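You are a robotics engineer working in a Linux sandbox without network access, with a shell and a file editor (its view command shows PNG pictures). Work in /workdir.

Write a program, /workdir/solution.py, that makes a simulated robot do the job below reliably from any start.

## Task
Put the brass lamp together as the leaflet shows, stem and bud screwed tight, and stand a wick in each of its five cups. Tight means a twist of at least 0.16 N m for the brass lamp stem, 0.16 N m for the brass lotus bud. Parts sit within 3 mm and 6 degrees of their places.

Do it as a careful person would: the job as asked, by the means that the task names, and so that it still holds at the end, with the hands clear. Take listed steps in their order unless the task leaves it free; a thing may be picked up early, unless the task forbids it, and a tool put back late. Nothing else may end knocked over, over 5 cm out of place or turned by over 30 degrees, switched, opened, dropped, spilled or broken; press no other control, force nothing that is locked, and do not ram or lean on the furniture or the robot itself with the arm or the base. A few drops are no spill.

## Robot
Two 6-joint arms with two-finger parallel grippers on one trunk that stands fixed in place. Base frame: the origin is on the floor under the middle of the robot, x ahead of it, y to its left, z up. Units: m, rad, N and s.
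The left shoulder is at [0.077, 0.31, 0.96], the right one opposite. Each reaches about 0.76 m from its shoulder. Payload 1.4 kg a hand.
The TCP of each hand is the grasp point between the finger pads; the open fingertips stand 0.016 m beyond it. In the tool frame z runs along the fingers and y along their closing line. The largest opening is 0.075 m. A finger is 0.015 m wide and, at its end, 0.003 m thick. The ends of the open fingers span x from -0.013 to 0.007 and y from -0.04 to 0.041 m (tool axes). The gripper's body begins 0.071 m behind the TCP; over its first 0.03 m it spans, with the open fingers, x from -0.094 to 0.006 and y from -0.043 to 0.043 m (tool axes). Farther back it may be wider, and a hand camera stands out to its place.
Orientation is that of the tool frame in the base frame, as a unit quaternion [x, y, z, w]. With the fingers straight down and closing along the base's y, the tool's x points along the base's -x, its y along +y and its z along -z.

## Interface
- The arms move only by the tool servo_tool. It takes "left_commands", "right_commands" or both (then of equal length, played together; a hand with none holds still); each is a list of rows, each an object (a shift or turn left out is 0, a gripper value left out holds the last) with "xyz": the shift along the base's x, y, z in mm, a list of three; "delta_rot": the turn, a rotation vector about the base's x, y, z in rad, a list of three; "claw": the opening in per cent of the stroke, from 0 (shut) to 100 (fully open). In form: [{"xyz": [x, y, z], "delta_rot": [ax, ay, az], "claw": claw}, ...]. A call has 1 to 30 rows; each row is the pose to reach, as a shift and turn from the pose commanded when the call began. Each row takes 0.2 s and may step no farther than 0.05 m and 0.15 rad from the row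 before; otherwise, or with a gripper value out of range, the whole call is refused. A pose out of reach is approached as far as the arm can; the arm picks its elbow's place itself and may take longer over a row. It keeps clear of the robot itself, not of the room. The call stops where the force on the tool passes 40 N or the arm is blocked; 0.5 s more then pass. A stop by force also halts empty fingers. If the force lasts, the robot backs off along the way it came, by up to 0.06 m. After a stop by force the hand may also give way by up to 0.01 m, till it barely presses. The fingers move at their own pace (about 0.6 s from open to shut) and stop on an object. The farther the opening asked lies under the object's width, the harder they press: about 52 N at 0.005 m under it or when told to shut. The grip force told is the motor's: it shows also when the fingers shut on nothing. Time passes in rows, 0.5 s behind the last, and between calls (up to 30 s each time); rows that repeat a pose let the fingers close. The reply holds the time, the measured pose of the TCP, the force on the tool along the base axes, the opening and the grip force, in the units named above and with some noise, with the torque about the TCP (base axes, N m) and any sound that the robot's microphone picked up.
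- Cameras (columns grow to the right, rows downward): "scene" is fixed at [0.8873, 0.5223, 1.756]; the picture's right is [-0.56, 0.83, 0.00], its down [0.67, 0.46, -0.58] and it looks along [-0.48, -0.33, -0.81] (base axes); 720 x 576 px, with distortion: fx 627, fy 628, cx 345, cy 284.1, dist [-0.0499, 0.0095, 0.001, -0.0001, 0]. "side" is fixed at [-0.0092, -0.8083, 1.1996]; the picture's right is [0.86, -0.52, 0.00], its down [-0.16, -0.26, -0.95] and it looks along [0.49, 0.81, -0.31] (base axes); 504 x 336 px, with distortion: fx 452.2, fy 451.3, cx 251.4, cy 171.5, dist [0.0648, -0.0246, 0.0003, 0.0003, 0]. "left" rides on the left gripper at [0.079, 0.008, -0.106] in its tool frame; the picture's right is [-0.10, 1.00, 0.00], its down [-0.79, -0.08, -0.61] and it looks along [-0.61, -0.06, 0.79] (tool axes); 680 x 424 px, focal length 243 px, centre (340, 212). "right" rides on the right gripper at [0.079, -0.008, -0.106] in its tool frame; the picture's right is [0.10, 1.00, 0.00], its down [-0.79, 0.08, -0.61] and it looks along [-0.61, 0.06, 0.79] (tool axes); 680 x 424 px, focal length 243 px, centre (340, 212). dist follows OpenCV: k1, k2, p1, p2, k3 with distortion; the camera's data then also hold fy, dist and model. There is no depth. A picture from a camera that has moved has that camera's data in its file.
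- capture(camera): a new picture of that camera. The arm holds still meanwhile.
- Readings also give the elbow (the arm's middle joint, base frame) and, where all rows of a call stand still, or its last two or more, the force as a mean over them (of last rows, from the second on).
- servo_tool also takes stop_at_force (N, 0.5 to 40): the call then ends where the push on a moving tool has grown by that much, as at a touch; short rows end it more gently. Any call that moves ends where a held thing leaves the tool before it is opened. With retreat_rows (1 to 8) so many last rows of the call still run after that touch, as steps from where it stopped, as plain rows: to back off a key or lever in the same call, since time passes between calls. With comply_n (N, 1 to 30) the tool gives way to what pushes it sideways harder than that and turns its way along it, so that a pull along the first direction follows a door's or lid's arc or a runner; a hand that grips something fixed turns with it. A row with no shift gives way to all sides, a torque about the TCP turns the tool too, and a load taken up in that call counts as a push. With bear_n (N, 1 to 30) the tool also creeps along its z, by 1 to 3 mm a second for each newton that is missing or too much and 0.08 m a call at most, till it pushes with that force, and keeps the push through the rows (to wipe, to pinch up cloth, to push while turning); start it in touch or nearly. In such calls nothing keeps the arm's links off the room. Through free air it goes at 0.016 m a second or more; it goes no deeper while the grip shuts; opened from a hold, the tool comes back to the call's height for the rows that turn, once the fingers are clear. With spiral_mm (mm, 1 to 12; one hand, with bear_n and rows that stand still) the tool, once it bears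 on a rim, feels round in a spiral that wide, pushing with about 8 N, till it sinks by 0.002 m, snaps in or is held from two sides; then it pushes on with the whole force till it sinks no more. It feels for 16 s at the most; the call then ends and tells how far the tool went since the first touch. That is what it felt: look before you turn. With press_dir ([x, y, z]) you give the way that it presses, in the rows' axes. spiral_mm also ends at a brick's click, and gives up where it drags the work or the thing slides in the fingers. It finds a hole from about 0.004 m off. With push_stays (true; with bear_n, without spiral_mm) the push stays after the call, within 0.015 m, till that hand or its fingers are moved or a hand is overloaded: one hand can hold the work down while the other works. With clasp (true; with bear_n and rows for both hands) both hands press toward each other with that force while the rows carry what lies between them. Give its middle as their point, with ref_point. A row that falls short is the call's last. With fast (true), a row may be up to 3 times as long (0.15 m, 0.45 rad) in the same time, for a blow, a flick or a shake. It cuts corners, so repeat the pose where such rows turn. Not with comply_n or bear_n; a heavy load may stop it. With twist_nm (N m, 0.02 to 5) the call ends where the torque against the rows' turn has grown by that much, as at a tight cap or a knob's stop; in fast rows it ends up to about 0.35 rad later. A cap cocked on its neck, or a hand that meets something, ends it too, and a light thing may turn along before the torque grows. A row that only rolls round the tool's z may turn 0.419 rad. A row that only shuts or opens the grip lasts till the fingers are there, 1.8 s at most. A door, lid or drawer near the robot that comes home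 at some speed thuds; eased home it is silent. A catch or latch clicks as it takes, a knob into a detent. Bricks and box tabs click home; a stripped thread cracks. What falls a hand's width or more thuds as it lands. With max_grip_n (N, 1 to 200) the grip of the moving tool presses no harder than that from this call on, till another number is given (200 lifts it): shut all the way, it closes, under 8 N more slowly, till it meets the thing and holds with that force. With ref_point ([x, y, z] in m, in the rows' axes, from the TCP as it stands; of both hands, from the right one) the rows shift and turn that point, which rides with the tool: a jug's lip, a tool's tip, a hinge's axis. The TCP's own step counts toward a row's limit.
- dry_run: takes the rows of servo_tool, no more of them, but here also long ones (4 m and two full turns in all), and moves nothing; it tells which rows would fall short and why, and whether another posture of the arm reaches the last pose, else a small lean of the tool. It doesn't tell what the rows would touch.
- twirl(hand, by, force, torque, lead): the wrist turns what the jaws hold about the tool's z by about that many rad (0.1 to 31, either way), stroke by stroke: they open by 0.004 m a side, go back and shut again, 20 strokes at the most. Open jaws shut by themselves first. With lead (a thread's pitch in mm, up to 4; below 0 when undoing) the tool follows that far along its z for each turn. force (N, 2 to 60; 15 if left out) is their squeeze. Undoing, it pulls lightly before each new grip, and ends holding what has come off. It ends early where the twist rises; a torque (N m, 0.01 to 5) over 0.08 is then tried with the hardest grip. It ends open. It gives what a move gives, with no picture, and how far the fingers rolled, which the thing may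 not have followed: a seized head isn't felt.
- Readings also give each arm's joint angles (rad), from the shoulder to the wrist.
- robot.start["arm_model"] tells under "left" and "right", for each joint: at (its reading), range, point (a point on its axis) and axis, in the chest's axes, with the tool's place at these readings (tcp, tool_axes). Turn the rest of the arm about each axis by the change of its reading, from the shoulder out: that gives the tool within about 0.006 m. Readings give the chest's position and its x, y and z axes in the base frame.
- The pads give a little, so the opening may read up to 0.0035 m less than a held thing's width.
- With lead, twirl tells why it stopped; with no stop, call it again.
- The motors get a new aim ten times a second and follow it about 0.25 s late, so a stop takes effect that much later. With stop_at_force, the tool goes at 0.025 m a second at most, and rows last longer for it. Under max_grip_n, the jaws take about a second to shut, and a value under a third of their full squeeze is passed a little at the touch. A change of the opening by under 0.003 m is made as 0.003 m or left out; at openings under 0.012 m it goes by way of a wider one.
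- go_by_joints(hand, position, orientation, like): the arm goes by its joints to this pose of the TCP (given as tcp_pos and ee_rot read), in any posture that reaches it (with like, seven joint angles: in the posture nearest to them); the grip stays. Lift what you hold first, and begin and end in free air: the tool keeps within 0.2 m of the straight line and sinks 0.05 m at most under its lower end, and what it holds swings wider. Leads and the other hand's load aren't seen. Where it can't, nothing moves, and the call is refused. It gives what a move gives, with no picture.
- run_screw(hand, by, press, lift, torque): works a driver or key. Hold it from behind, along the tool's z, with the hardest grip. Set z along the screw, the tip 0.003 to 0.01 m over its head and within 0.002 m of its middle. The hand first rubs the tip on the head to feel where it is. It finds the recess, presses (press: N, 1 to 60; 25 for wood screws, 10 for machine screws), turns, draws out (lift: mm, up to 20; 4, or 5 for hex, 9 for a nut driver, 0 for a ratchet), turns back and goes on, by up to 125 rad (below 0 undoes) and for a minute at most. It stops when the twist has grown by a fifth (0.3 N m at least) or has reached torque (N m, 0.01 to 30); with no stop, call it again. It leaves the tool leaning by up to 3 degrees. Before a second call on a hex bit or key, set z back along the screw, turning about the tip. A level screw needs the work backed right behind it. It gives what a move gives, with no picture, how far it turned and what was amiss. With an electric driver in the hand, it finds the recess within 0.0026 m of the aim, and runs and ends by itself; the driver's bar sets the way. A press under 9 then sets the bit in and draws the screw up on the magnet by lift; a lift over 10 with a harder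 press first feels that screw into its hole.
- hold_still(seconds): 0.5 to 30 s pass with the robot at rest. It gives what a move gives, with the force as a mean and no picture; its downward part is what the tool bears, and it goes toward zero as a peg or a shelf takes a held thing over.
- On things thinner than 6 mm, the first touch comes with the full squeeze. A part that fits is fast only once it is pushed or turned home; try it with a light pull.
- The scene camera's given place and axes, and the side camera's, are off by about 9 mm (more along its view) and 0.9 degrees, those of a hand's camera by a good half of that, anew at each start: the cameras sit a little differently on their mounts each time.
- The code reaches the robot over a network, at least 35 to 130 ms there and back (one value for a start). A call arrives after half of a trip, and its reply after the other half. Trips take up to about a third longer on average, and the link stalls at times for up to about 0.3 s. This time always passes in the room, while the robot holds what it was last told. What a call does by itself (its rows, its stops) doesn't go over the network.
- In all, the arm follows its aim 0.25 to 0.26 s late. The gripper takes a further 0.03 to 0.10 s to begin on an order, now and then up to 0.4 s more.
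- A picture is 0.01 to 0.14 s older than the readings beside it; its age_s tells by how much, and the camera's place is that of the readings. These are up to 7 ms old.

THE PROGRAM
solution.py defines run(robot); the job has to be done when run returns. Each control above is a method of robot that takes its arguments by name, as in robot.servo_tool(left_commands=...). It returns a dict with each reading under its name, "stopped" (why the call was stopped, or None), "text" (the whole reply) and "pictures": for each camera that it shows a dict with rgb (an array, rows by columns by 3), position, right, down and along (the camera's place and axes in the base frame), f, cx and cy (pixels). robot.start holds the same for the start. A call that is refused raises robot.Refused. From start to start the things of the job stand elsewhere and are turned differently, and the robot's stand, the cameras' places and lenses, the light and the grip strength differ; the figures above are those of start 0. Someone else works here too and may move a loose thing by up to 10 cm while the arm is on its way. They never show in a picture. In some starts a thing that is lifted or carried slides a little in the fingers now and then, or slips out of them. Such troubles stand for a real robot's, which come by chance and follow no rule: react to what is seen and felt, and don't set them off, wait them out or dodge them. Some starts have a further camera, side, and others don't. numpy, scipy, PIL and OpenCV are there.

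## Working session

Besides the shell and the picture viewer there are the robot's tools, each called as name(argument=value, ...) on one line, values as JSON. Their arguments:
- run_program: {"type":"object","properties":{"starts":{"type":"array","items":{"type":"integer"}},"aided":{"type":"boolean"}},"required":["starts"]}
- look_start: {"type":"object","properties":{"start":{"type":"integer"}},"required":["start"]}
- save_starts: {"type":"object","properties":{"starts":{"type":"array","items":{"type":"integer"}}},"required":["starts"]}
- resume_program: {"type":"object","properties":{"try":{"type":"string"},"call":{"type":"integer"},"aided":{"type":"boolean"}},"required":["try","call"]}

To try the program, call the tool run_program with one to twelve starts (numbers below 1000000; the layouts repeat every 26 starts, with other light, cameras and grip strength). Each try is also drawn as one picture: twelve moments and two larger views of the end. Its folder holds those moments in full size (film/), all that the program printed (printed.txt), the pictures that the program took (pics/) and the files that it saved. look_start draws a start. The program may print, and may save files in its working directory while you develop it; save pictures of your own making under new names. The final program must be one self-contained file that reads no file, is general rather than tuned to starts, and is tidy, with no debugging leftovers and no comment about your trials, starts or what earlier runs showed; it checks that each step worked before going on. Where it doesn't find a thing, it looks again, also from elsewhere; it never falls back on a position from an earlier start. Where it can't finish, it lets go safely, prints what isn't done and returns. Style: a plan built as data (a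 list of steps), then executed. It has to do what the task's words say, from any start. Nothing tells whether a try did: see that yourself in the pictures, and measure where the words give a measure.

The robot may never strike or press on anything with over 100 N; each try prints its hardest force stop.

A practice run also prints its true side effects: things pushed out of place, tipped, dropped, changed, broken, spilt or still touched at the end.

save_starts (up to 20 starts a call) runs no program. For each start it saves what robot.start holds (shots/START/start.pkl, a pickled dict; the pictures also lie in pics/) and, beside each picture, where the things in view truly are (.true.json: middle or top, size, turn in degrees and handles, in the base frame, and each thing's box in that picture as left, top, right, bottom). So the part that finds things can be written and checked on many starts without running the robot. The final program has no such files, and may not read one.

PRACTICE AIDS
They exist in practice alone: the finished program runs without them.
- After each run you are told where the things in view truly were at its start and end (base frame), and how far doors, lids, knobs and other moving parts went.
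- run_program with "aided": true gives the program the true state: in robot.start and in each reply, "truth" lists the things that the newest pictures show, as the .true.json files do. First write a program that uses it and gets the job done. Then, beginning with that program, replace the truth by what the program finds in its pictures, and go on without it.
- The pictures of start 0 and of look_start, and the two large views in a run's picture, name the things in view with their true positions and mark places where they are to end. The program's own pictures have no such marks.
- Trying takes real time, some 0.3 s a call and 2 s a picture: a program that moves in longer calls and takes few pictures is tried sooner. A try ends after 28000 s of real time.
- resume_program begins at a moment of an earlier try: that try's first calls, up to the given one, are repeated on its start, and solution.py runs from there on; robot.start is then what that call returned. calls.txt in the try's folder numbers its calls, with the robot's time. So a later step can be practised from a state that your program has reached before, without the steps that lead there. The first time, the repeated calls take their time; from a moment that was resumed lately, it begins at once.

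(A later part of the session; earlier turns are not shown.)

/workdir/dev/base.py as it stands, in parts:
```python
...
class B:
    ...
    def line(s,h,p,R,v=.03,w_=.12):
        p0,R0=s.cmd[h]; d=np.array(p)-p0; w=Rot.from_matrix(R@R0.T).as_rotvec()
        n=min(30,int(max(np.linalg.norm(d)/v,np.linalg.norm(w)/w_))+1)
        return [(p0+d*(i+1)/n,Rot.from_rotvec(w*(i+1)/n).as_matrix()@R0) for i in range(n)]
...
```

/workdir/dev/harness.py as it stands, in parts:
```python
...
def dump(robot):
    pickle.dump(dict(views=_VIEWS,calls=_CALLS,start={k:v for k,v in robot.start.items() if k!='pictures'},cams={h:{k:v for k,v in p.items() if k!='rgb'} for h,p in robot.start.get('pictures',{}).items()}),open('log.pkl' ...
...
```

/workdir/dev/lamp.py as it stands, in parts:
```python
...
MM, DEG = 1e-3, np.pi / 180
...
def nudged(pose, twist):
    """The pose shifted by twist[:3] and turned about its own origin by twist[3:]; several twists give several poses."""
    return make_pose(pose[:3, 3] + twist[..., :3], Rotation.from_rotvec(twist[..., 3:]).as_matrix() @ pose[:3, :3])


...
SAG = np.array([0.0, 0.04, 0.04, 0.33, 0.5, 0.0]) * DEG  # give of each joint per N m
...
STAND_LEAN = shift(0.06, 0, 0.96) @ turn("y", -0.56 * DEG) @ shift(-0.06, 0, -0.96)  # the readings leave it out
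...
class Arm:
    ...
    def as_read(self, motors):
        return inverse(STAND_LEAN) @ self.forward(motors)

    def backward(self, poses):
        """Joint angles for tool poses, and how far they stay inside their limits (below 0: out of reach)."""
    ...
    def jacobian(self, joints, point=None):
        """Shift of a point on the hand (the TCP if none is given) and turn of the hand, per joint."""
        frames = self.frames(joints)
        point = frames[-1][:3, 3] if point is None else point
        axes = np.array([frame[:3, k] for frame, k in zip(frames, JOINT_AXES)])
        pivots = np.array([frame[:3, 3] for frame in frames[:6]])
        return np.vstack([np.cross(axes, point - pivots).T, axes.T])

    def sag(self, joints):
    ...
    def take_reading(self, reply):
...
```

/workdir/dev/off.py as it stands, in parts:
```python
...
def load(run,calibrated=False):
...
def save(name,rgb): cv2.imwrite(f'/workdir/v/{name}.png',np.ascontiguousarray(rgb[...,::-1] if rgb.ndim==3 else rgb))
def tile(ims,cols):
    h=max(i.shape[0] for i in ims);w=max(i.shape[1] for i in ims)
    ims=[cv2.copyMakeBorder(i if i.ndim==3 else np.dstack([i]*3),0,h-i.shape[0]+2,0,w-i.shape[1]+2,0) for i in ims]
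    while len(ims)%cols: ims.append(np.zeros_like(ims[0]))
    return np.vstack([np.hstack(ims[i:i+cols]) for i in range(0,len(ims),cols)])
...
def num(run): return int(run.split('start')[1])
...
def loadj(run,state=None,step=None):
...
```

```bash
cd /workdir && awk '/STEP stand the stem/,/STEP screw the stem/' runs/019_start9/out.txt | cut -c1-150 | tail -32; cat > dev/t12.py <<'EOF'
from off import *
L,job,V=loadj('019_start9',step=3)
for i in range(85,98):
    n,k,o=L['calls'][i-1]
    t=[x for x in o.get('truth') or [] if 'stem' in x['name']]
    print(i,n,o.get('right_tcp_pos'),o.get('right_grip_width'),o.get('right_moment'),t and {a:b for a,b in t[0].items() if a not in('box','name','size')})
save('a',tile([V[i].rgb for i in (28,29,30,31)],2))
EOF
cd dev; python t12.py
```

```text
[75] approach [-0.2 -0.   0.8  1.2  0.7 -0.4]
[76] gripped stem 23.2 [ 1.4 -0.1 -0.  -1.6 -3.4  0.1]
[78] move right [0.3944 0.023  0.8894] 3
[80] move right [0.4961 0.0236 0.9265] 3
[82] lamp [-1.1 -1.5 -1.2 -4.4 -0.1 -1.3] match 0.83 [28, 29]
[82] held stem [ 0.1  0.   0.3 -5.8  0.2 -2. ] match 0.90 w 23.2 [28, 29]
[82] move right [0.4987 0.0738 0.9335] 2
[84] lamp [-0.   0.   0.  -3.2  0.2 -2.1] match 0.83 [28, 29, 30]
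[84] held stem [-0.   0.1  0.1 -1.4  0.8 -0. ] match 0.92 w 23.2 [30]
[84] stud [-0.1 -0.3  0.5 13.1 -9.8  7.4] 0.81
[85] approach [-0.3 -0.3 -1.8  2.6 -0.4  0.1]
[86] approach [ 0.6  0.2  4.7  2.4 -0.2 -0.3]
[87] approach [ 0.7 -0.7 -1.5 -2.   0.2 -3.5]
[88] peck [-3.9  4.6] [ 3.2 10.  -1.1] [0.8 0.4 0.2]
[89] peck [0. 0.] [ 8.7  5.8 -1.1] [1.6 2.5 1.2]
[90] peck [-1.  -0.5] [ 6.8  5.5 -0.8] [0.2 0.3 0.5]
[91] peck [1.5 0.5] [ 7.3  5.2 -0.8] [-0.1  0.4  0.6]
[92] peck [-0.5  2. ] [ 6.3  7.  -1.1] [0.1 0.4 0.7]
[93] peck [ 1. -2.] [11.8  7.  -1.2] [1.9 2.  1.1]
[94] peck [-2.5  0.5] [ -0.7   0.1 -10.8] [-1.5 -0.6 -1.9]
[94] seated [-0.7  0.1  1.2] [-1.5 -0.6 -1.9]
[98] move right [0.5473 0.0275 0.8983] 3
[100] lamp [ 0.8  0.3  0.8  2.9 -1.3 12.5] match 0.47 [31, 32]
[100] move right [ 0.4589 -0.0064  0.8517] 3
[102] lamp [ 1.   0.6  0.9  6.3 -7.4 23.3] match 0.48 [31, 32, 33]
[102] move right [0.397  0.0284 0.8545] 2
[104] lamp [ 1.2  0.7  1.6  5.8 -5.1 40.4] match 0.42 [31, 32, 33, 34]
[104] move right [ 0.495  -0.0337  0.8584] 2
[106] lamp [ 1.   1.1  1.4  2.9 -2.1  2.3] match 0.44 [31, 32, 33, 34, 35]
[106] TROUBLE stand the stem on the foot the lamp can't be made out
[110] checkpoint s4
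[110] STEP screw the stem tight t=231.8
85 servo_tool [0.4916, 0.1072, 0.9426] 0.0232 [-0.04, 0.01, 0.0] {'centre': [0.5, 0.096, 0.889], 'yaw': -42.0, 'tilt': 1, 'foot_top_z': [0.826, 0.953]}
86 servo_tool [0.4906, 0.1066, 0.9357] 0.0232 [0.07, -0.01, 0.05] {'centre': [0.499, 0.095, 0.882], 'yaw': -42.0, 'tilt': 1, 'foot_top_z': [0.819, 0.946]}
87 servo_tool [0.4913, 0.1065, 0.9421] 0.0232 [-0.01, 0.08, -0.03] {'centre': [0.499, 0.096, 0.888], 'yaw': -42.0, 'tilt': 1, 'foot_top_z': [0.824, 0.952]}
88 servo_tool [0.4934, 0.1124, 0.9349] 0.0232 [-0.13, 0.17, -0.02] {'centre': [0.502, 0.101, 0.881], 'yaw': -42.0, 'tilt': 1, 'foot_top_z': [0.818, 0.945]}
89 servo_tool [0.4967, 0.1103, 0.9349] 0.0232 [-0.1, 0.12, -0.01] {'centre': [0.502, 0.1, 0.882], 'yaw': -41.0, 'tilt': 4, 'foot_top_z': [0.817, 0.946]}
90 servo_tool [0.495, 0.1101, 0.9351] 0.0232 [-0.05, 0.11, -0.01] {'centre': [0.5, 0.098, 0.882], 'yaw': -41.0, 'tilt': 5, 'foot_top_z': [0.817, 0.946]}
91 servo_tool [0.4962, 0.1102, 0.9351] 0.0232 [-0.05, 0.14, 0.0] {'centre': [0.501, 0.098, 0.882], 'yaw': -41.0, 'tilt': 6, 'foot_top_z': [0.817, 0.947]}
92 servo_tool [0.4953, 0.1116, 0.9348] 0.0232 [-0.07, 0.11, 0.04] {'centre': [0.501, 0.098, 0.882], 'yaw': -41.0, 'tilt': 6, 'foot_top_z': [0.817, 0.947]}
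93 servo_tool [0.4992, 0.1108, 0.935] 0.0232 [-0.08, 0.12, -0.03] {'centre': [0.503, 0.099, 0.882], 'yaw': -41.0, 'tilt': 7, 'foot_top_z': [0.817, 0.946]}
94 servo_tool [0.4904, 0.107, 0.9245] 0.0232 [0.02, 0.0, 0.01] {'centre': [0.494, 0.09, 0.872], 'yaw': -41.0, 'tilt': 12, 'foot_top_z': [0.807, 0.937]}
95 servo_tool [0.4905, 0.1057, 0.9225] 0.0232 [-0.03, -0.01, -0.01] {'centre': [0.493, 0.09, 0.871], 'yaw': -41.0, 'tilt': 12, 'foot_top_z': [0.806, 0.936]}
96 servo_tool [0.49, 0.1066, 0.9223] 0.0332 [-0.05, 0.04, 0.02] {'centre': [0.411, 0.014, 0.779], 'yaw': -57.0, 'tilt': 108, 'foot_top_z': [0.744, 0.814]}
97 servo_tool [0.4628, 0.0819, 0.9549] 0.0332 [0.03, -0.01, 0.0] {'centre': [0.419, -0.009, 0.764], 'yaw': 118.0, 'tilt': 90, 'foot_top_z': [0.75, 0.777]}
```

View /workdir/v/a.png

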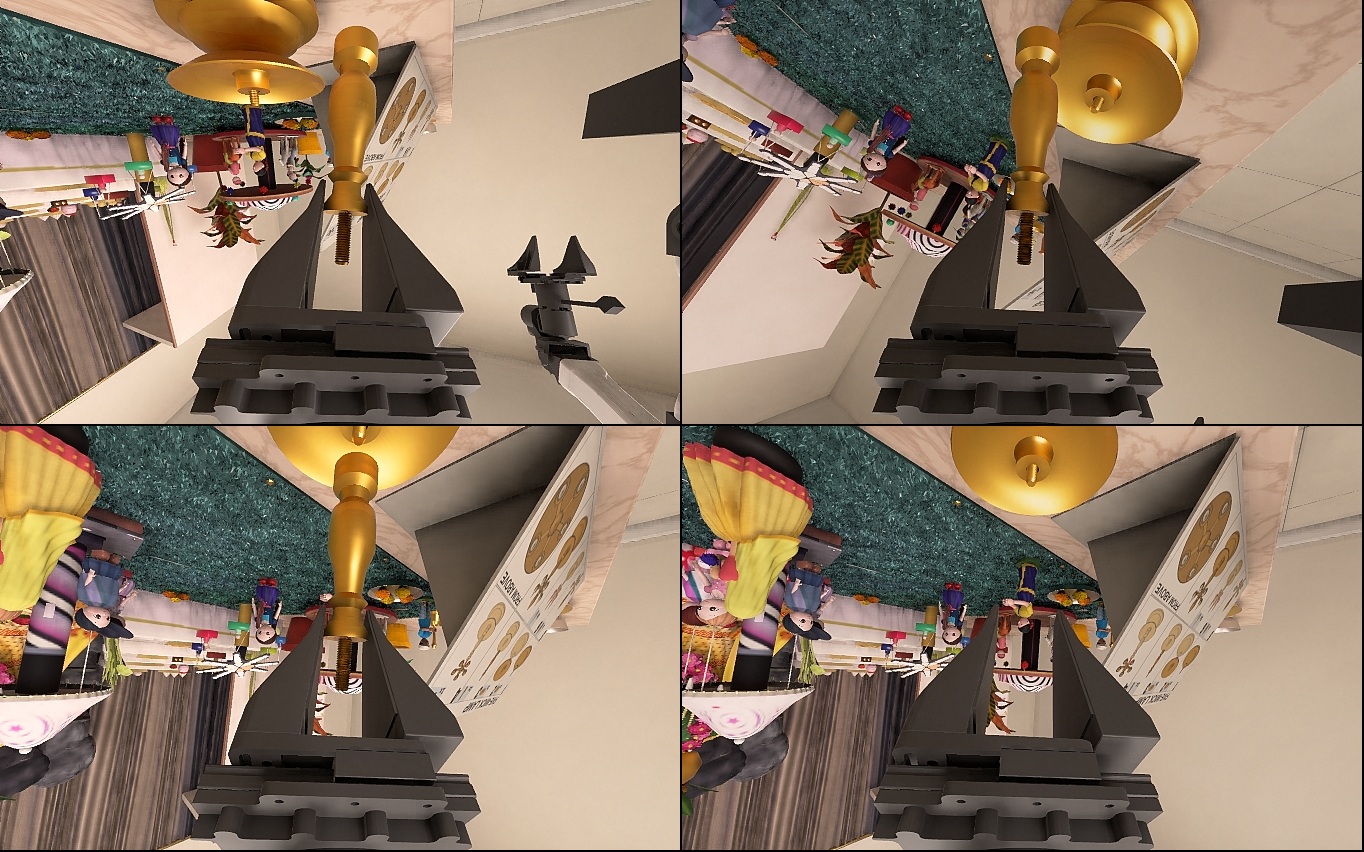

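```bash
cd /workdir && cat dev/fric2.py; for s in 0 6 7; do grep "approach\|gripped\|down\|peck" runs/019_start$s/out.txt | awk '{ if ($2=="approach") {gsub(/\[|\]/," "); printf "(%s %s %s) ", $3,$4,$5} else if ($2!="peck" || last!="peck") print "-> " $2, ($2=="gripped"?$3:""); last=$2}' | cut -c1-200 | head -24; echo; done
```

```text
from off import *
def replay(run):
    L,arms,V=load(run);cmd={h:a.as_read(a.motors) for h,a in arms.items()};out=[];stopped={h:False for h in arms};shut={h:False for h in arms}
    for k,(n,kw,r) in enumerate(L['calls']):
        if n!='servo_tool': continue
        h='left' if 'left_commands' in kw else 'right';a=arms[h];rows=kw[h+'_commands']
        P=nudged(cmd[h],np.array([np.r_[np.array(x['xyz'])*MM,x['delta_rot']] for x in rows]));before=a.motors.copy();a0=a.backward(STAND_LEAN@cmd[h])[0]
        aims=a.backward(STAND_LEAN@P)[0];cmd[h]=P[-1];a.take_reading(r)
        if 'claw' in rows[-1]: shut[h]=rows[-1]['claw']==0
        if r['stopped'] or 'out of reach' in r['text']: stopped[h]=True
        if not stopped[h] and not shut[h] and len(rows)>2 and len(rows)<30: out.append(dict(k=k,h=h,aims=np.r_[[a0],aims],before=before,after=a.motors.copy(),tau=a.sag(a.motors)/np.maximum(SAG,1e-9),run=run))
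    return out
if __name__=='__main__':
    D=sum((replay('017_start%d'%n) for n in(8,0,5)),[]);pickle.dump(D,open('fric2.pkl','wb'));print(len(D))
    for j in range(6):
        R=[]
        for d in D:
            q=d['aims'][:,j];v=q[-2]-q[-3];s=np.sign(v)
            if abs(v)<2e-4: continue
            # travel since the last reversal
            i=len(q)-2
            while i>0 and (q[i]-q[i-1])*s>0: i-=1
            R.append((abs(v)*1e3,abs(q[-2]-q[i])*1e3,(q[-1]-d['after'][j])*s*1e3,s,num(d['run']),d['h']=='left',d['tau'][j],len(q)-2-i))
        R=np.array(R);print('j%d'%(j+1),'nominal',FRICTION_LAG[j]*1e3);far=R[:,1]>45
        for lo,hi in((1.5,3),(3,6),(6,10),(10,16),(16,30),(30,200)):
            m=far&(R[:,0]>=lo)&(R[:,0]<hi)
            print('   v %4.1f-%3d'%(lo,hi),*['%s n%3d %5.1f+-%.1f'%('+-'[s<0],(m&(R[:,3]==s)).sum(),R[m&(R[:,3]==s),2].mean(),R[m&(R[:,3]==s),2].std()) if (m&(R[:,3]==s)).sum()>2 else ' '*17 for s in(1,-1)],sep='   ')
        print('   per arm',[ '%d%s %.1f+-%.1f'%(n,'RL'[l],R[m,2].mean(),R[m,2].std()) for n in(8,0,5) for l in(0,1) for m in[far&(R[:,0]>1.5)&(R[:,0]<16)&(R[:,4]==n)&(R[:,5]==l)] if m.sum()>3])
(1. 0.6 -0.6) (1.1 -1. 1.4) (-2.5 0.1 -1.6) -> gripped dish
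(-1.3 -0.6 -1.8) (0.6 1.5 -0.8) (-0.7 -0.8 -0.5) -> peck 
(0.3 1.9 0.9) (0.2 -1. -0.8) (0.1 -1.1 0.) -> gripped stem
(0.1 -0.4 -2.8) (-0.6 -0.6 -2.) (0.7 -0. -0.1) -> peck 
(0.5 -0.6 0.2) (1.7 2.2 -1.) (-0.3 -1.2 0.6) (-0.6 -0.2 -0.) -> gripped ring
(-1.3 0.5 -2.7) (0.4 -0.3 -0.3) -> peck 
(0.5 0.5 0.8) (-0.3 -0.2 -0.1) -> gripped bud
(-0.8 0.2 -2.5) (1.3 0.1 1.5) (-0.3 -0.8 -3.3) -> peck 
(-0.2 -0.8 0.1) (-0.5 0.1 0.5) -> gripped wick
-> TROUBLE 
-> TROUBLE 
(0.4 0.4 0.1) -> down 
(0. 1. 0.) (0. -0.4 -0.) -> gripped wick
(0.4 0.6 4.) (-0.2 -0.6 0.5) -> down 
(0.8 -0.6 -0.8) (-0.3 -0.5 0.7) -> gripped wick
(0.8 -0.1 1.7) (-0.5 0.2 -0.3) -> down 
(2. 0.5 -0.2) (-1. -0.3 -0.2) (1. -0.8 0.3) -> gripped wick
(0.8 -0.3 3.3) (-0.2 0.1 -0.3) -> down 
(0.4 0.1 -0.) -> gripped wick
(0.4 -0.3 1.4) (-0.2 -0.1 0.4) -> down 
(0.5 -1. 0.1) (-0.7 1. -0.7) (0.1 0.5 0.) -> gripped wick
-> TROUBLE 
-> TROUBLE 
(1.2 -0.4 1.2) (-0.6 -0.3 -0.3) -> down 

(0.1 1.8 -1.1) (0.1 -1.7 0.6) (0. -1.4 0.1) -> gripped dish
(-0.4 0. -1.) (-0.6 -0.7 -1.2) (0.4 0.6 0.7) -> peck 
(0.3 0.8 1.6) (-0.3 -0.1 -1.1) (0.2 -0. 0.9) -> gripped stem
(-1.3 -1. 0.8) (-1.4 -1.7 0.6) (0.2 0.4 -0.1) -> peck 
(0.5 -0.5 2.2) (1.2 -0.2 2.5) (-0.3 0.1 1.2) (0.7 0.5 -0.9) (0.1 -0.9 0.8) (-0.6 -0. -0.2) -> gripped ring
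(-1.6 -0.3 -2.8) (0.5 -0.3 1.2) (-0.3 -0.2 0.6) -> peck 
(2.6 1. 1.3) (0.5 -0.1 1.3) (-0.2 -0.2 -1.) -> gripped bud
(0.5 0.3 -1.3) (0.2 -0.2 -0.7) -> peck 
(0.2 -0.8 0.8) (-0.2 -0.3 1.) (1.2 0.6 2.) (0.1 0.5 -1.7) (0.6 0. 0.6) -> gripped wick
(-0.3 -0.4 -0.7) -> down 
(-0.7 0.7 -1.1) (1.1 0.6 0.8) (-1.1 -0.2 -0.9) -> gripped wick
(0.8 0.6 0.4) (0. 0.1 1.2) (-0.3 -0. -1.1) -> down 
(1.2 0.1 0.6) (-0.1 -0.7 0.1) -> gripped wick
(-0.4 0.2 0.3) -> down 
(-0.2 -0.3 -0.9) -> gripped wick
(0.8 0. 2.) (-0.6 -0. -0.3) -> down 
(1.7 0.1 0.6) (-1.2 -0.5 -0.8) (-0.1 0.7 0.4) -> gripped wick
(-0.6 -1.8 0.4) (0.7 1.4 -0.7) (0.1 0.1 0.1) -> gripped wick
(0.5 -0.3 6.5) (0.5 -0.2 -0.6) -> down 
(-0.6 0.2 -0.4) -> gripped wick
-> TROUBLE 
(0.4 -1.4 0.6) (-1. 1. -1.2) (0.9 -0.8 1.2) -> down 
(-0.4 -1.3 -0.7) (-0.4 0.5 0.3) -> gripped wick
(0.4 -0.2 2.1) (-0. -1.4 0.4) (0.4 0.5 -1.2) -> down 

(0.4 -0.3 1.1) (0.1 -0.3 -0.9) -> gripped dish
(1. -0.2 -1.5) (-1.6 -0.1 -0.2) (2.3 -0.4 3.5) -> peck 
(1.2 2.5 -0.2) (-0.6 -1.1 2.8) (-0. -1.3 0.2) -> gripped stem
(-0.1 1.5 -1.4) (0.5 -0.9 1.) (-0.5 -0.1 0.3) -> gripped stem
(0.4 -0.3 -4.) (-0.9 -0.8 -1.3) (0.7 1.6 5.2) -> peck 
(0.5 -0.6 3.4) (-0.1 -1. 2.1) (-0.5 0.2 -1.8) (-1. -0. 0.5) (0.7 -1.5 0.4) (0.3 0.1 -0.3) -> gripped ring
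(-1.4 -2. 0.1) (-0.6 1. -0.4) (-0.4 -0.2 0.5) -> peck 
(0.3 0.9 -0.5) (-0.5 0.1 0.9) -> gripped bud
(0.9 -0.2 0.4) (-0.1 -0.1 -2.1) (-0.5 -1. -2.9) -> peck 
(0.4 -3. 2.2) (-0.2 1.1 -0.7) (-1.5 -0.8 0.1) (0.7 0.1 -1.1) (-1.1 -0.3 0.6) (0.1 -0.1 0.2) -> gripped wick
-> TROUBLE 
(0.2 0.7 2.) (-0.1 0.2 -0.7) -> down 
(0.1 -1.5 0.6) (-0.9 0.7 -1.2) (0.5 -1.2 1.4) -> gripped wick
(0.4 -2.1 1.6) (-0.3 1. -0.8) (0.1 -0.2 0.7) -> down 
(-1.1 1.2 -0.8) (-0.2 -0.8 0.4) -> gripped wick
(-1. 0.9 -1.7) (0.9 0.2 5.7) (-0.4 -1.4 -5.3) -> down 
(-1.4 -2.1 -0.5) (0.6 1.8 -1.2) (0.9 0. 1.1) -> gripped wick
(-0.4 -1.1 0.9) (0.6 -0.7 1.3) (-0.6 0.6 -0.2) -> down 
(-2. -2.9 -1.6) (1.7 1.6 1.5) (-0.6 0.5 -0.8) -> gripped wick
(0.5 -0.4 1.7) (-0.1 -0.6 -0.1) -> down 
(-0. -0.1 0.8) -> gripped wick
(0. -0.6 1.3) (-0.2 -0.6 0.9) (0.6 0.3 -0.4) -> down 
```

```bash
cd /workdir/dev && cat > fric3.py <<'EOF'
from off import *
def replay(run):
    L,arms,V=load(run);cmd={h:a.as_read(a.motors) for h,a in arms.items()};out=[];stopped={h:False for h in arms};shut={h:False for h in arms}
    for k,(n,kw,r) in enumerate(L['calls']):
        if n!='servo_tool': continue
        h='left' if 'left_commands' in kw else 'right';a=arms[h];rows=kw[h+'_commands']
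        P=nudged(cmd[h],np.array([np.r_[np.array(x['xyz'])*MM,x['delta_rot']] for x in rows]));before=a.motors.copy();a0=a.backward(STAND_LEAN@cmd[h])[0]
        aims=a.backward(STAND_LEAN@P)[0];cmd[h]=P[-1];a.take_reading(r)
        if 'claw' in rows[-1]: shut[h]=rows[-1]['claw']==0
        if r['stopped'] or 'out of reach' in r['text']: stopped[h]=True
        out.append(dict(k=k+1,h=h,aims=np.r_[[a0],aims],before=before,after=a.motors.copy(),tau=a.sag(a.motors)/np.maximum(SAG,1e-9),run=run,shut=shut[h],stopped=stopped[h],t=r['time'],F=a.force,M=a.moment,J=a.jacobian(a.motors)))
    return out
if __name__=='__main__':
    D=sum((replay('019_start%d'%n) for n in(0,1,2,3,4,6,7,9,12,20)),[]);pickle.dump(D,open('fric3.pkl','wb'))
    for d in D:
        if d['run']=='019_start9' and 84<=d['k']<=89:
            print(d['k'],d['t'],'before',((d['before']-d['aims'][-1])*1e3).round(1),'after',((d['after']-d['aims'][-1])*1e3).round(1));print(((d['aims']-d['aims'][-1])*1e3).round(0).T)
EOF
python fric3.py
```

```text
85 182.6 before [  0.5  -1.3 -32.8  98.   -1.4  -0.9] after [ 0.8 10.5 -6.5 61.  -1.3 -0.9]
[[  6.  -6.  -0.  -0.  -0.   0.   0.]
 [ -3. -26.  -7.  -5.  -3.   0.   0.]
 [-72. -61. -30. -20. -10.   0.   0.]
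 [ 72.  66.  37.  25.  12.   0.   0.]
 [ -9.  10.   0.   0.   0.   0.   0.]
 [  8.   3.  -0.  -0.  -0.   0.   0.]]
86 184.6 before [  1.1  12.3 -17.7  72.5  -3.1  -1.7] after [ 1.5 12.9  8.5 46.5 -3.  -1.7]
[[  0.  -4.  -5.  -0.  -0.  -0.   0.   0.]
 [  2. -29. -36.  -8.  -5.  -3.   0.   0.]
 [-11. -52. -61. -29. -19. -10.   0.   0.]
 [ 12.  53.  67.  37.  25.  12.   0.   0.]
 [ -2.   8.  10.   0.   0.   0.   0.   0.]
 [ -1.   3.   3.  -0.  -0.  -0.   0.   0.]]
87 186.8 before [ 2.5 15.3 22.4 32.  -4.8 -2.5] after [-0.1 10.2  7.5 48.7  1.1 -2.5]
[[  1.  -5.  -6.  -7.  -0.  -0.  -0.   0.   0.]
 [  2. -25. -30. -35.  -7.  -5.  -3.   0.   0.]
 [ 14. -23. -42. -62. -30. -20. -10.   0.   0.]
 [-15.  22.  44.  67.  37.  25.  12.   0.   0.]
 [ -2.   6.   8.  10.   0.   0.   0.   0.   0.]
 [ -1.   2.   3.   3.  -0.  -0.  -0.   0.   0.]]
88 189.2 before [ -9.2  -9.7 -41.7 116.   11.8 -12. ] after [-3.  -3.7  1.8 29.7  4.6 -3.1]
[[ -9.  -9.   7.  -0.  -0.  -0.  -0.  -0.   0.   0.]
 [-20. -30. -20. -29. -14. -11.  -7.  -4.   0.   0.]
 [-49. -54. -70. -59. -38. -28. -19.  -9.   0.   0.]
 [ 67.  71.  72.  73.  52.  39.  26.  13.   0.   0.]
 [ 11.  12.  -9.   0.   0.   0.   0.   0.   0.   0.]
 [-10. -12.   8.  -0.  -0.  -0.  -0.  -0.   0.   0.]]
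89 191.8 before [11.8 -3.5  1.3 30.1 -4.4  5.7] after [ 4.7 -2.6  3.  22.5 -0.9  1.8]
[[ 15.  11.  11.  -6.  -1.  -0.  -0.  -0.  -0.   0.   0.]
 [  0. -41. -45. -17. -30. -14. -11.  -7.  -4.   0.   0.]
 [ -1. -35. -47. -70. -60. -38. -28. -19.  -9.   0.   0.]
 [  0.  10.  24.  83.  73.  52.  39.  26.  13.   0.   0.]
 [ -9.  -5.  -5.   8.   0.   0.   0.   0.   0.   0.   0.]
 [  9.   5.   5.  -7.  -0.  -0.  -0.  -0.  -0.   0.   0.]]
```

```bash
cd /workdir/dev && cat > fric4.py <<'EOF'
from off import *
import matplotlib;matplotlib.use('Agg');import matplotlib.pyplot as plt
D=pickle.load(open('fric3.pkl','rb'))
fig,ax=plt.subplots(6,4,figsize=(16,13))
for j in range(6):
    R=[]
    for n,d in enumerate(D):
        if d['shut'] or d['stopped'] or not 3<len(d['aims'])<31: continue
        q=d['aims'][:,j];v=q[-2]-q[-3];s=np.sign(v)
        if abs(v)<1e-3: continue
        i=len(q)-2
        while i>0 and (q[i]-q[i-1])*s>0: i-=1
        if abs(q[-2]-q[i])<.045: continue
        nx=D[n+1] if n+1<len(D) else d;still=nx['h']==d['h'] and len(nx['aims'])==2 and abs(nx['aims'][1]-nx['aims'][0]).max()<1e-4 and not nx['shut']
        R.append((abs(v)*1e3,(q[-1]-d['after'][j])*s*1e3,s,num(d['run'])+.3*(d['h']=='left'),d['after'][j],d['tau'][j],abs(q[-3]-q[-4])*1e3))
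    R=np.array(R);c=np.where(R[:,2]>0,'r','b')
    for k,(x,l) in enumerate(((np.log10(R[:,0]),'log v'),(R[:,3],'run'),(R[:,4],'q'),(R[:,5],'tau'))):
        ax[j,k].scatter(x,R[:,1],c=c,s=5);ax[j,k].set_title('j%d %s'%(j+1,l),fontsize=8);ax[j,k].set_ylim(-8,30)
plt.tight_layout();plt.savefig('/workdir/v/a.png',dpi=85)
EOF
python fric4.py
```

```text
Traceback (most recent call last):
  File "/workdir/dev/fric4.py", line 2, in <module>
    import matplotlib;matplotlib.use('Agg');import matplotlib.pyplot as plt
    ^^^^^^^^^^^^^^^^^
ModuleNotFoundError: No module named 'matplotlib'
```

```bash
cd /workdir/dev && cat >> off.py <<'EOF'
def scatter(x,y,c=None,title='',ylim=None,xlim=None,size=(330,190)):
    w,h=size;im=np.full((h,w,3),255,np.uint8);x,y=np.asarray(x,float),np.asarray(y,float);xl=xlim or(x.min(),x.max()+1e-9);yl=ylim or(y.min(),y.max()+1e-9)
    X=lambda v:int(28+(v-xl[0])/(xl[1]-xl[0])*(w-34));Y=lambda v:int(h-14-(v-yl[0])/(yl[1]-yl[0])*(h-26))
    for v in np.linspace(*yl,5): cv2.line(im,(28,Y(v)),(w,Y(v)),(220,220,220));cv2.putText(im,'%.3g'%v,(0,Y(v)+3),0,.32,(0,0,0))
    for v in np.linspace(*xl,4): cv2.putText(im,'%.3g'%v,(X(v)-14,h-2),0,.32,(0,0,0))
    P=[(220,0,0),(0,0,220),(0,150,0),(200,120,0),(160,0,160),(0,160,160)]
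    for k,(a,b) in enumerate(zip(x,y)): cv2.circle(im,(X(a),Y(np.clip(b,*yl))),1,P[int(c[k])%6] if c is not None else P[0],-1)
    cv2.putText(im,title,(34,9),0,.36,(0,0,0));return im
EOF
python - <<'EOF'
s=open('fric4.py').read()
s=s.replace("import matplotlib;matplotlib.use('Agg');import matplotlib.pyplot as plt\n","").replace("fig,ax=plt.subplots(6,4,figsize=(16,13))","I=[]")
s=s.replace("c=np.where(R[:,2]>0,'r','b')","c=R[:,2]<0").replace("ax[j,k].scatter(x,R[:,1],c=c,s=5);ax[j,k].set_title('j%d %s'%(j+1,l),fontsize=8);ax[j,k].set_ylim(-8,30)","I.append(scatter(x,R[:,1],c,'j%d %s'%(j+1,l),(-10,30)))")
s=s.replace("plt.tight_layout();plt.savefig('/workdir/v/a.png',dpi=85)","save('a',tile(I,4))")
open('fric4.py','w').write(s)
EOF
python fric4.py
```

```text
(no output)
```

View /workdir/v/a.png

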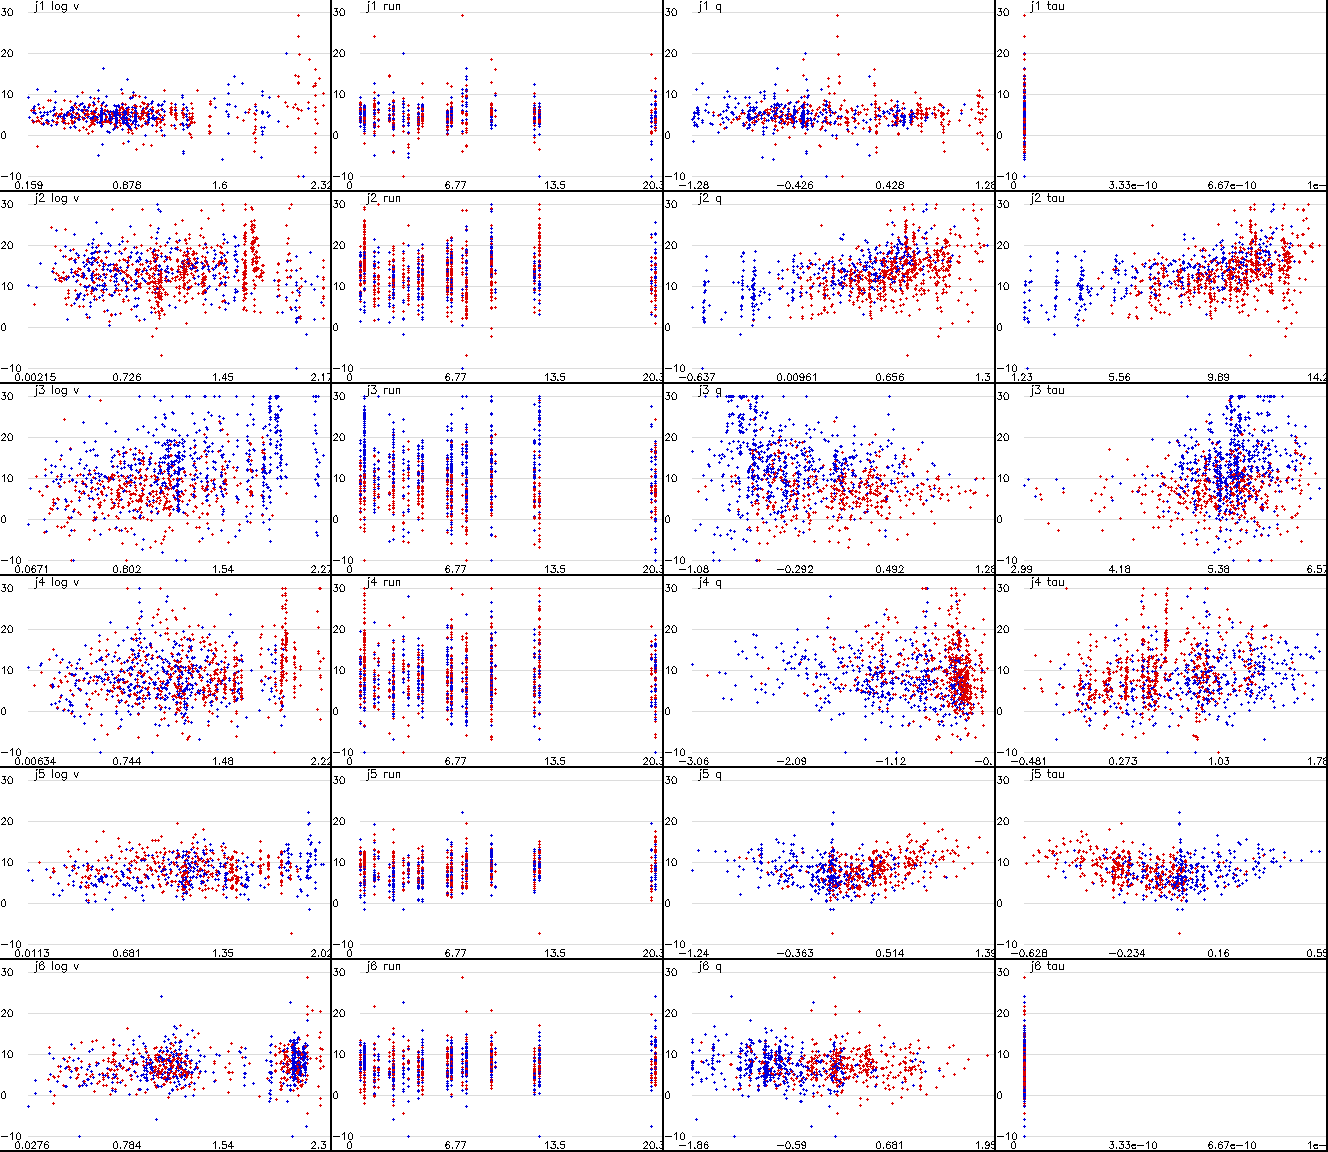

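```bash
cd /workdir/dev && cat > fric5.py <<'EOF'
from off import *
D=pickle.load(open('fric3.pkl','rb'))
R=[];S=[];T=[];JJ=[];RUN=[];VV=[]
for n,d in enumerate(D):
    if d['shut'] or d['stopped'] or not 3<len(d['aims'])<31: continue
    q=d['aims'];v=q[-2]-q[-3];s=np.sign(v);ok=[]
    for j in range(6):
        i=len(q)-2
        while i>0 and (q[i,j]-q[i-1,j])*s[j]>0: i-=1
        ok.append(abs(q[-2,j]-q[i,j])>.045 and 1e-3<abs(v[j])<.03)
    R.append(np.where(ok,(q[-1]-d['after'])*1e3,np.nan));S.append(s);T.append(d['tau']);JJ.append(d['J']);RUN.append(num(d['run'])*2+(d['h']=='left'));VV.append(v)
R,S,T,JJ,RUN,VV=map(np.array,(R,S,T,JJ,RUN,VV));E=R.copy()
for j in range(6):
    m=np.isfinite(R[:,j]);X=np.c_[S[:,j],S[:,j]*abs(T[:,j]),np.ones(len(S)),T[:,j],VV[:,j]*1e3][m];c=np.linalg.lstsq(X,R[m,j],rcond=None)[0];E[m,j]-=X@c
    print(j+1,m.sum(),c,E[m,j].std())
    print('    per arm gain',np.array([ (E[m&(RUN==r),j]*S[m&(RUN==r),j]).mean() for r in np.unique(RUN)]).round(1))
    print('    per arm bias',np.array([ (E[m&(RUN==r),j]).mean() for r in np.unique(RUN)]).round(1))
m=np.isfinite(E[:,1:4]).all(1);print(m.sum());print(np.corrcoef(E[m][:,1:4].T));x=np.einsum('nij,nj->ni',JJ[m][:,:,1:4],E[m][:,1:4]);print(x.std(0),np.percentile(abs(x[:,2]),[50,80,90,95,99]))
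m=np.isfinite(E).all(1);print(m.sum());print(np.corrcoef(E[m].T));x=np.einsum('nij,nj->ni',JJ[m],E[m]);print(x.std(0))
EOF
python fric5.py
```

```text
1 680 [ 4.865  0.    -0.092  0.    -0.022] 2.1536597075694366
    per arm gain [ 0.7 -0.3  0.4  1.1 -0.2 -0.5  0.7 -2.  -0.7  0.9 -0.9  0.2  0.   1.7  0.2 -0.2 -0.2 -0.2 -1.2  0. ]
    per arm bias [ 0.3  0.   1.5 -1.7  0.2  0.1 -0.1  0.4 -0.5 -0.4 -0.4  0.2 -0.8 -2.7  0.6  0.1  0.2 -0.1  1.2 -0.3]
2 789 [ 2.718  1.069 -1.822  0.009  0.055] 4.128674383621281
    per arm gain [-0.3  0.7  0.  -0.4 -2.4  1.2  0.  -0.9  0.5  0.5 -0.1 -0.3 -0.1 -1.  -0.2 -0.2  0.6  1.7 -1.3 -1.1]
    per arm bias [ 0.4  1.8 -3.1 -1.2  1.6  1.3  2.6 -0.1  0.5  0.7 -0.5 -0.3  3.5 -2.  -1.8 -0.1  1.   4.6 -0.3 -1.9]
3 764 [-0.916  1.587  2.639 -0.987  0.129] 6.4377460964806685
    per arm gain [-0.6  1.8 -0.4  1.1 -0.8  1.3 -0.6  0.4  0.5  1.   0.2 -1.3 -0.8 -1.4  0.1  1.   0.   1.7 -1.6 -1.1]
    per arm bias [ 0.7 -2.5  2.7  0.4 -0.7 -1.3 -0.4  2.   0.2 -0.5  0.4  0.9 -3.2  0.1  2.1 -0.3 -0.9 -5.   0.7  3.7]
4 743 [4.807 3.836 0.476 0.48  0.049] 5.92605303763967
    per arm gain [-0.6 -0.9 -0.5  0.4 -3.3 -0.4  2.3 -0.1  0.   0.5 -0.1 -0.   3.5 -1.3 -0.1  3.2 -0.8  2.6  1.9 -0.1]
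    per arm bias [-1.5  2.6 -1.2 -0.9 -3.4  0.4  1.4 -2.1 -0.5 -0.6 -2.9  1.6  3.8  2.9 -2.7  1.5 -1.1  3.4  2.  -1.6]
5 602 [ 5.768  9.677  0.081 -1.787  0.009] 2.833356712720819
    per arm gain [ 0.7 -0.6  0.8  0.5 -1.6 -0.9 -0.8 -0.3 -0.8 -0.1 -0.6 -1.  -0.8  1.   1.2 -0.7 -0.1  1.8 -1.3  1.7]
    per arm bias [ 0.4  0.5  0.5  0.4 -1.1  0.5 -0.2 -0.8  1.2  0.3  0.4 -1.1  0.4 -0.1 -0.5  1.6 -0.2  0.5 -1.7  1.3]
6 502 [5.813 0.    0.058 0.    0.087] 3.442575671082042
    per arm gain [ 0.2 -1.1 -1.3  0.4 -0.9 -0.3 -0.5 -1.3 -1.2 -0.1 -0.3  0.8 -0.6  1.   0.5  0.7 -1.1  0.4 -0.6  2.4]
    per arm bias [-0.3 -2.4  0.4 -2.3  0.1  1.1  1.5  1.7  0.4 -1.2  2.4 -0.3 -0.   0.6  0.7 -0.7  0.5  0.1 -0.5 -2.5]
395
[[ 1.    -0.823  0.489]
 [-0.823  1.    -0.739]
 [ 0.489 -0.739  1.   ]]
[0.757 0.56  1.025 2.391 3.248 0.023] [0.53  1.05  1.412 2.069 3.707]
187
[[ 1.    -0.082  0.127 -0.165 -0.587  0.414]
 [-0.082  1.    -0.758  0.349 -0.014 -0.064]
 [ 0.127 -0.758  1.    -0.624 -0.012  0.18 ]
 [-0.165  0.349 -0.624  1.     0.048 -0.404]
 [-0.587 -0.014 -0.012  0.048  1.    -0.31 ]
 [ 0.414 -0.064  0.18  -0.404 -0.31   1.   ]]
[0.915 0.942 1.202 3.135 3.716 2.597]
```

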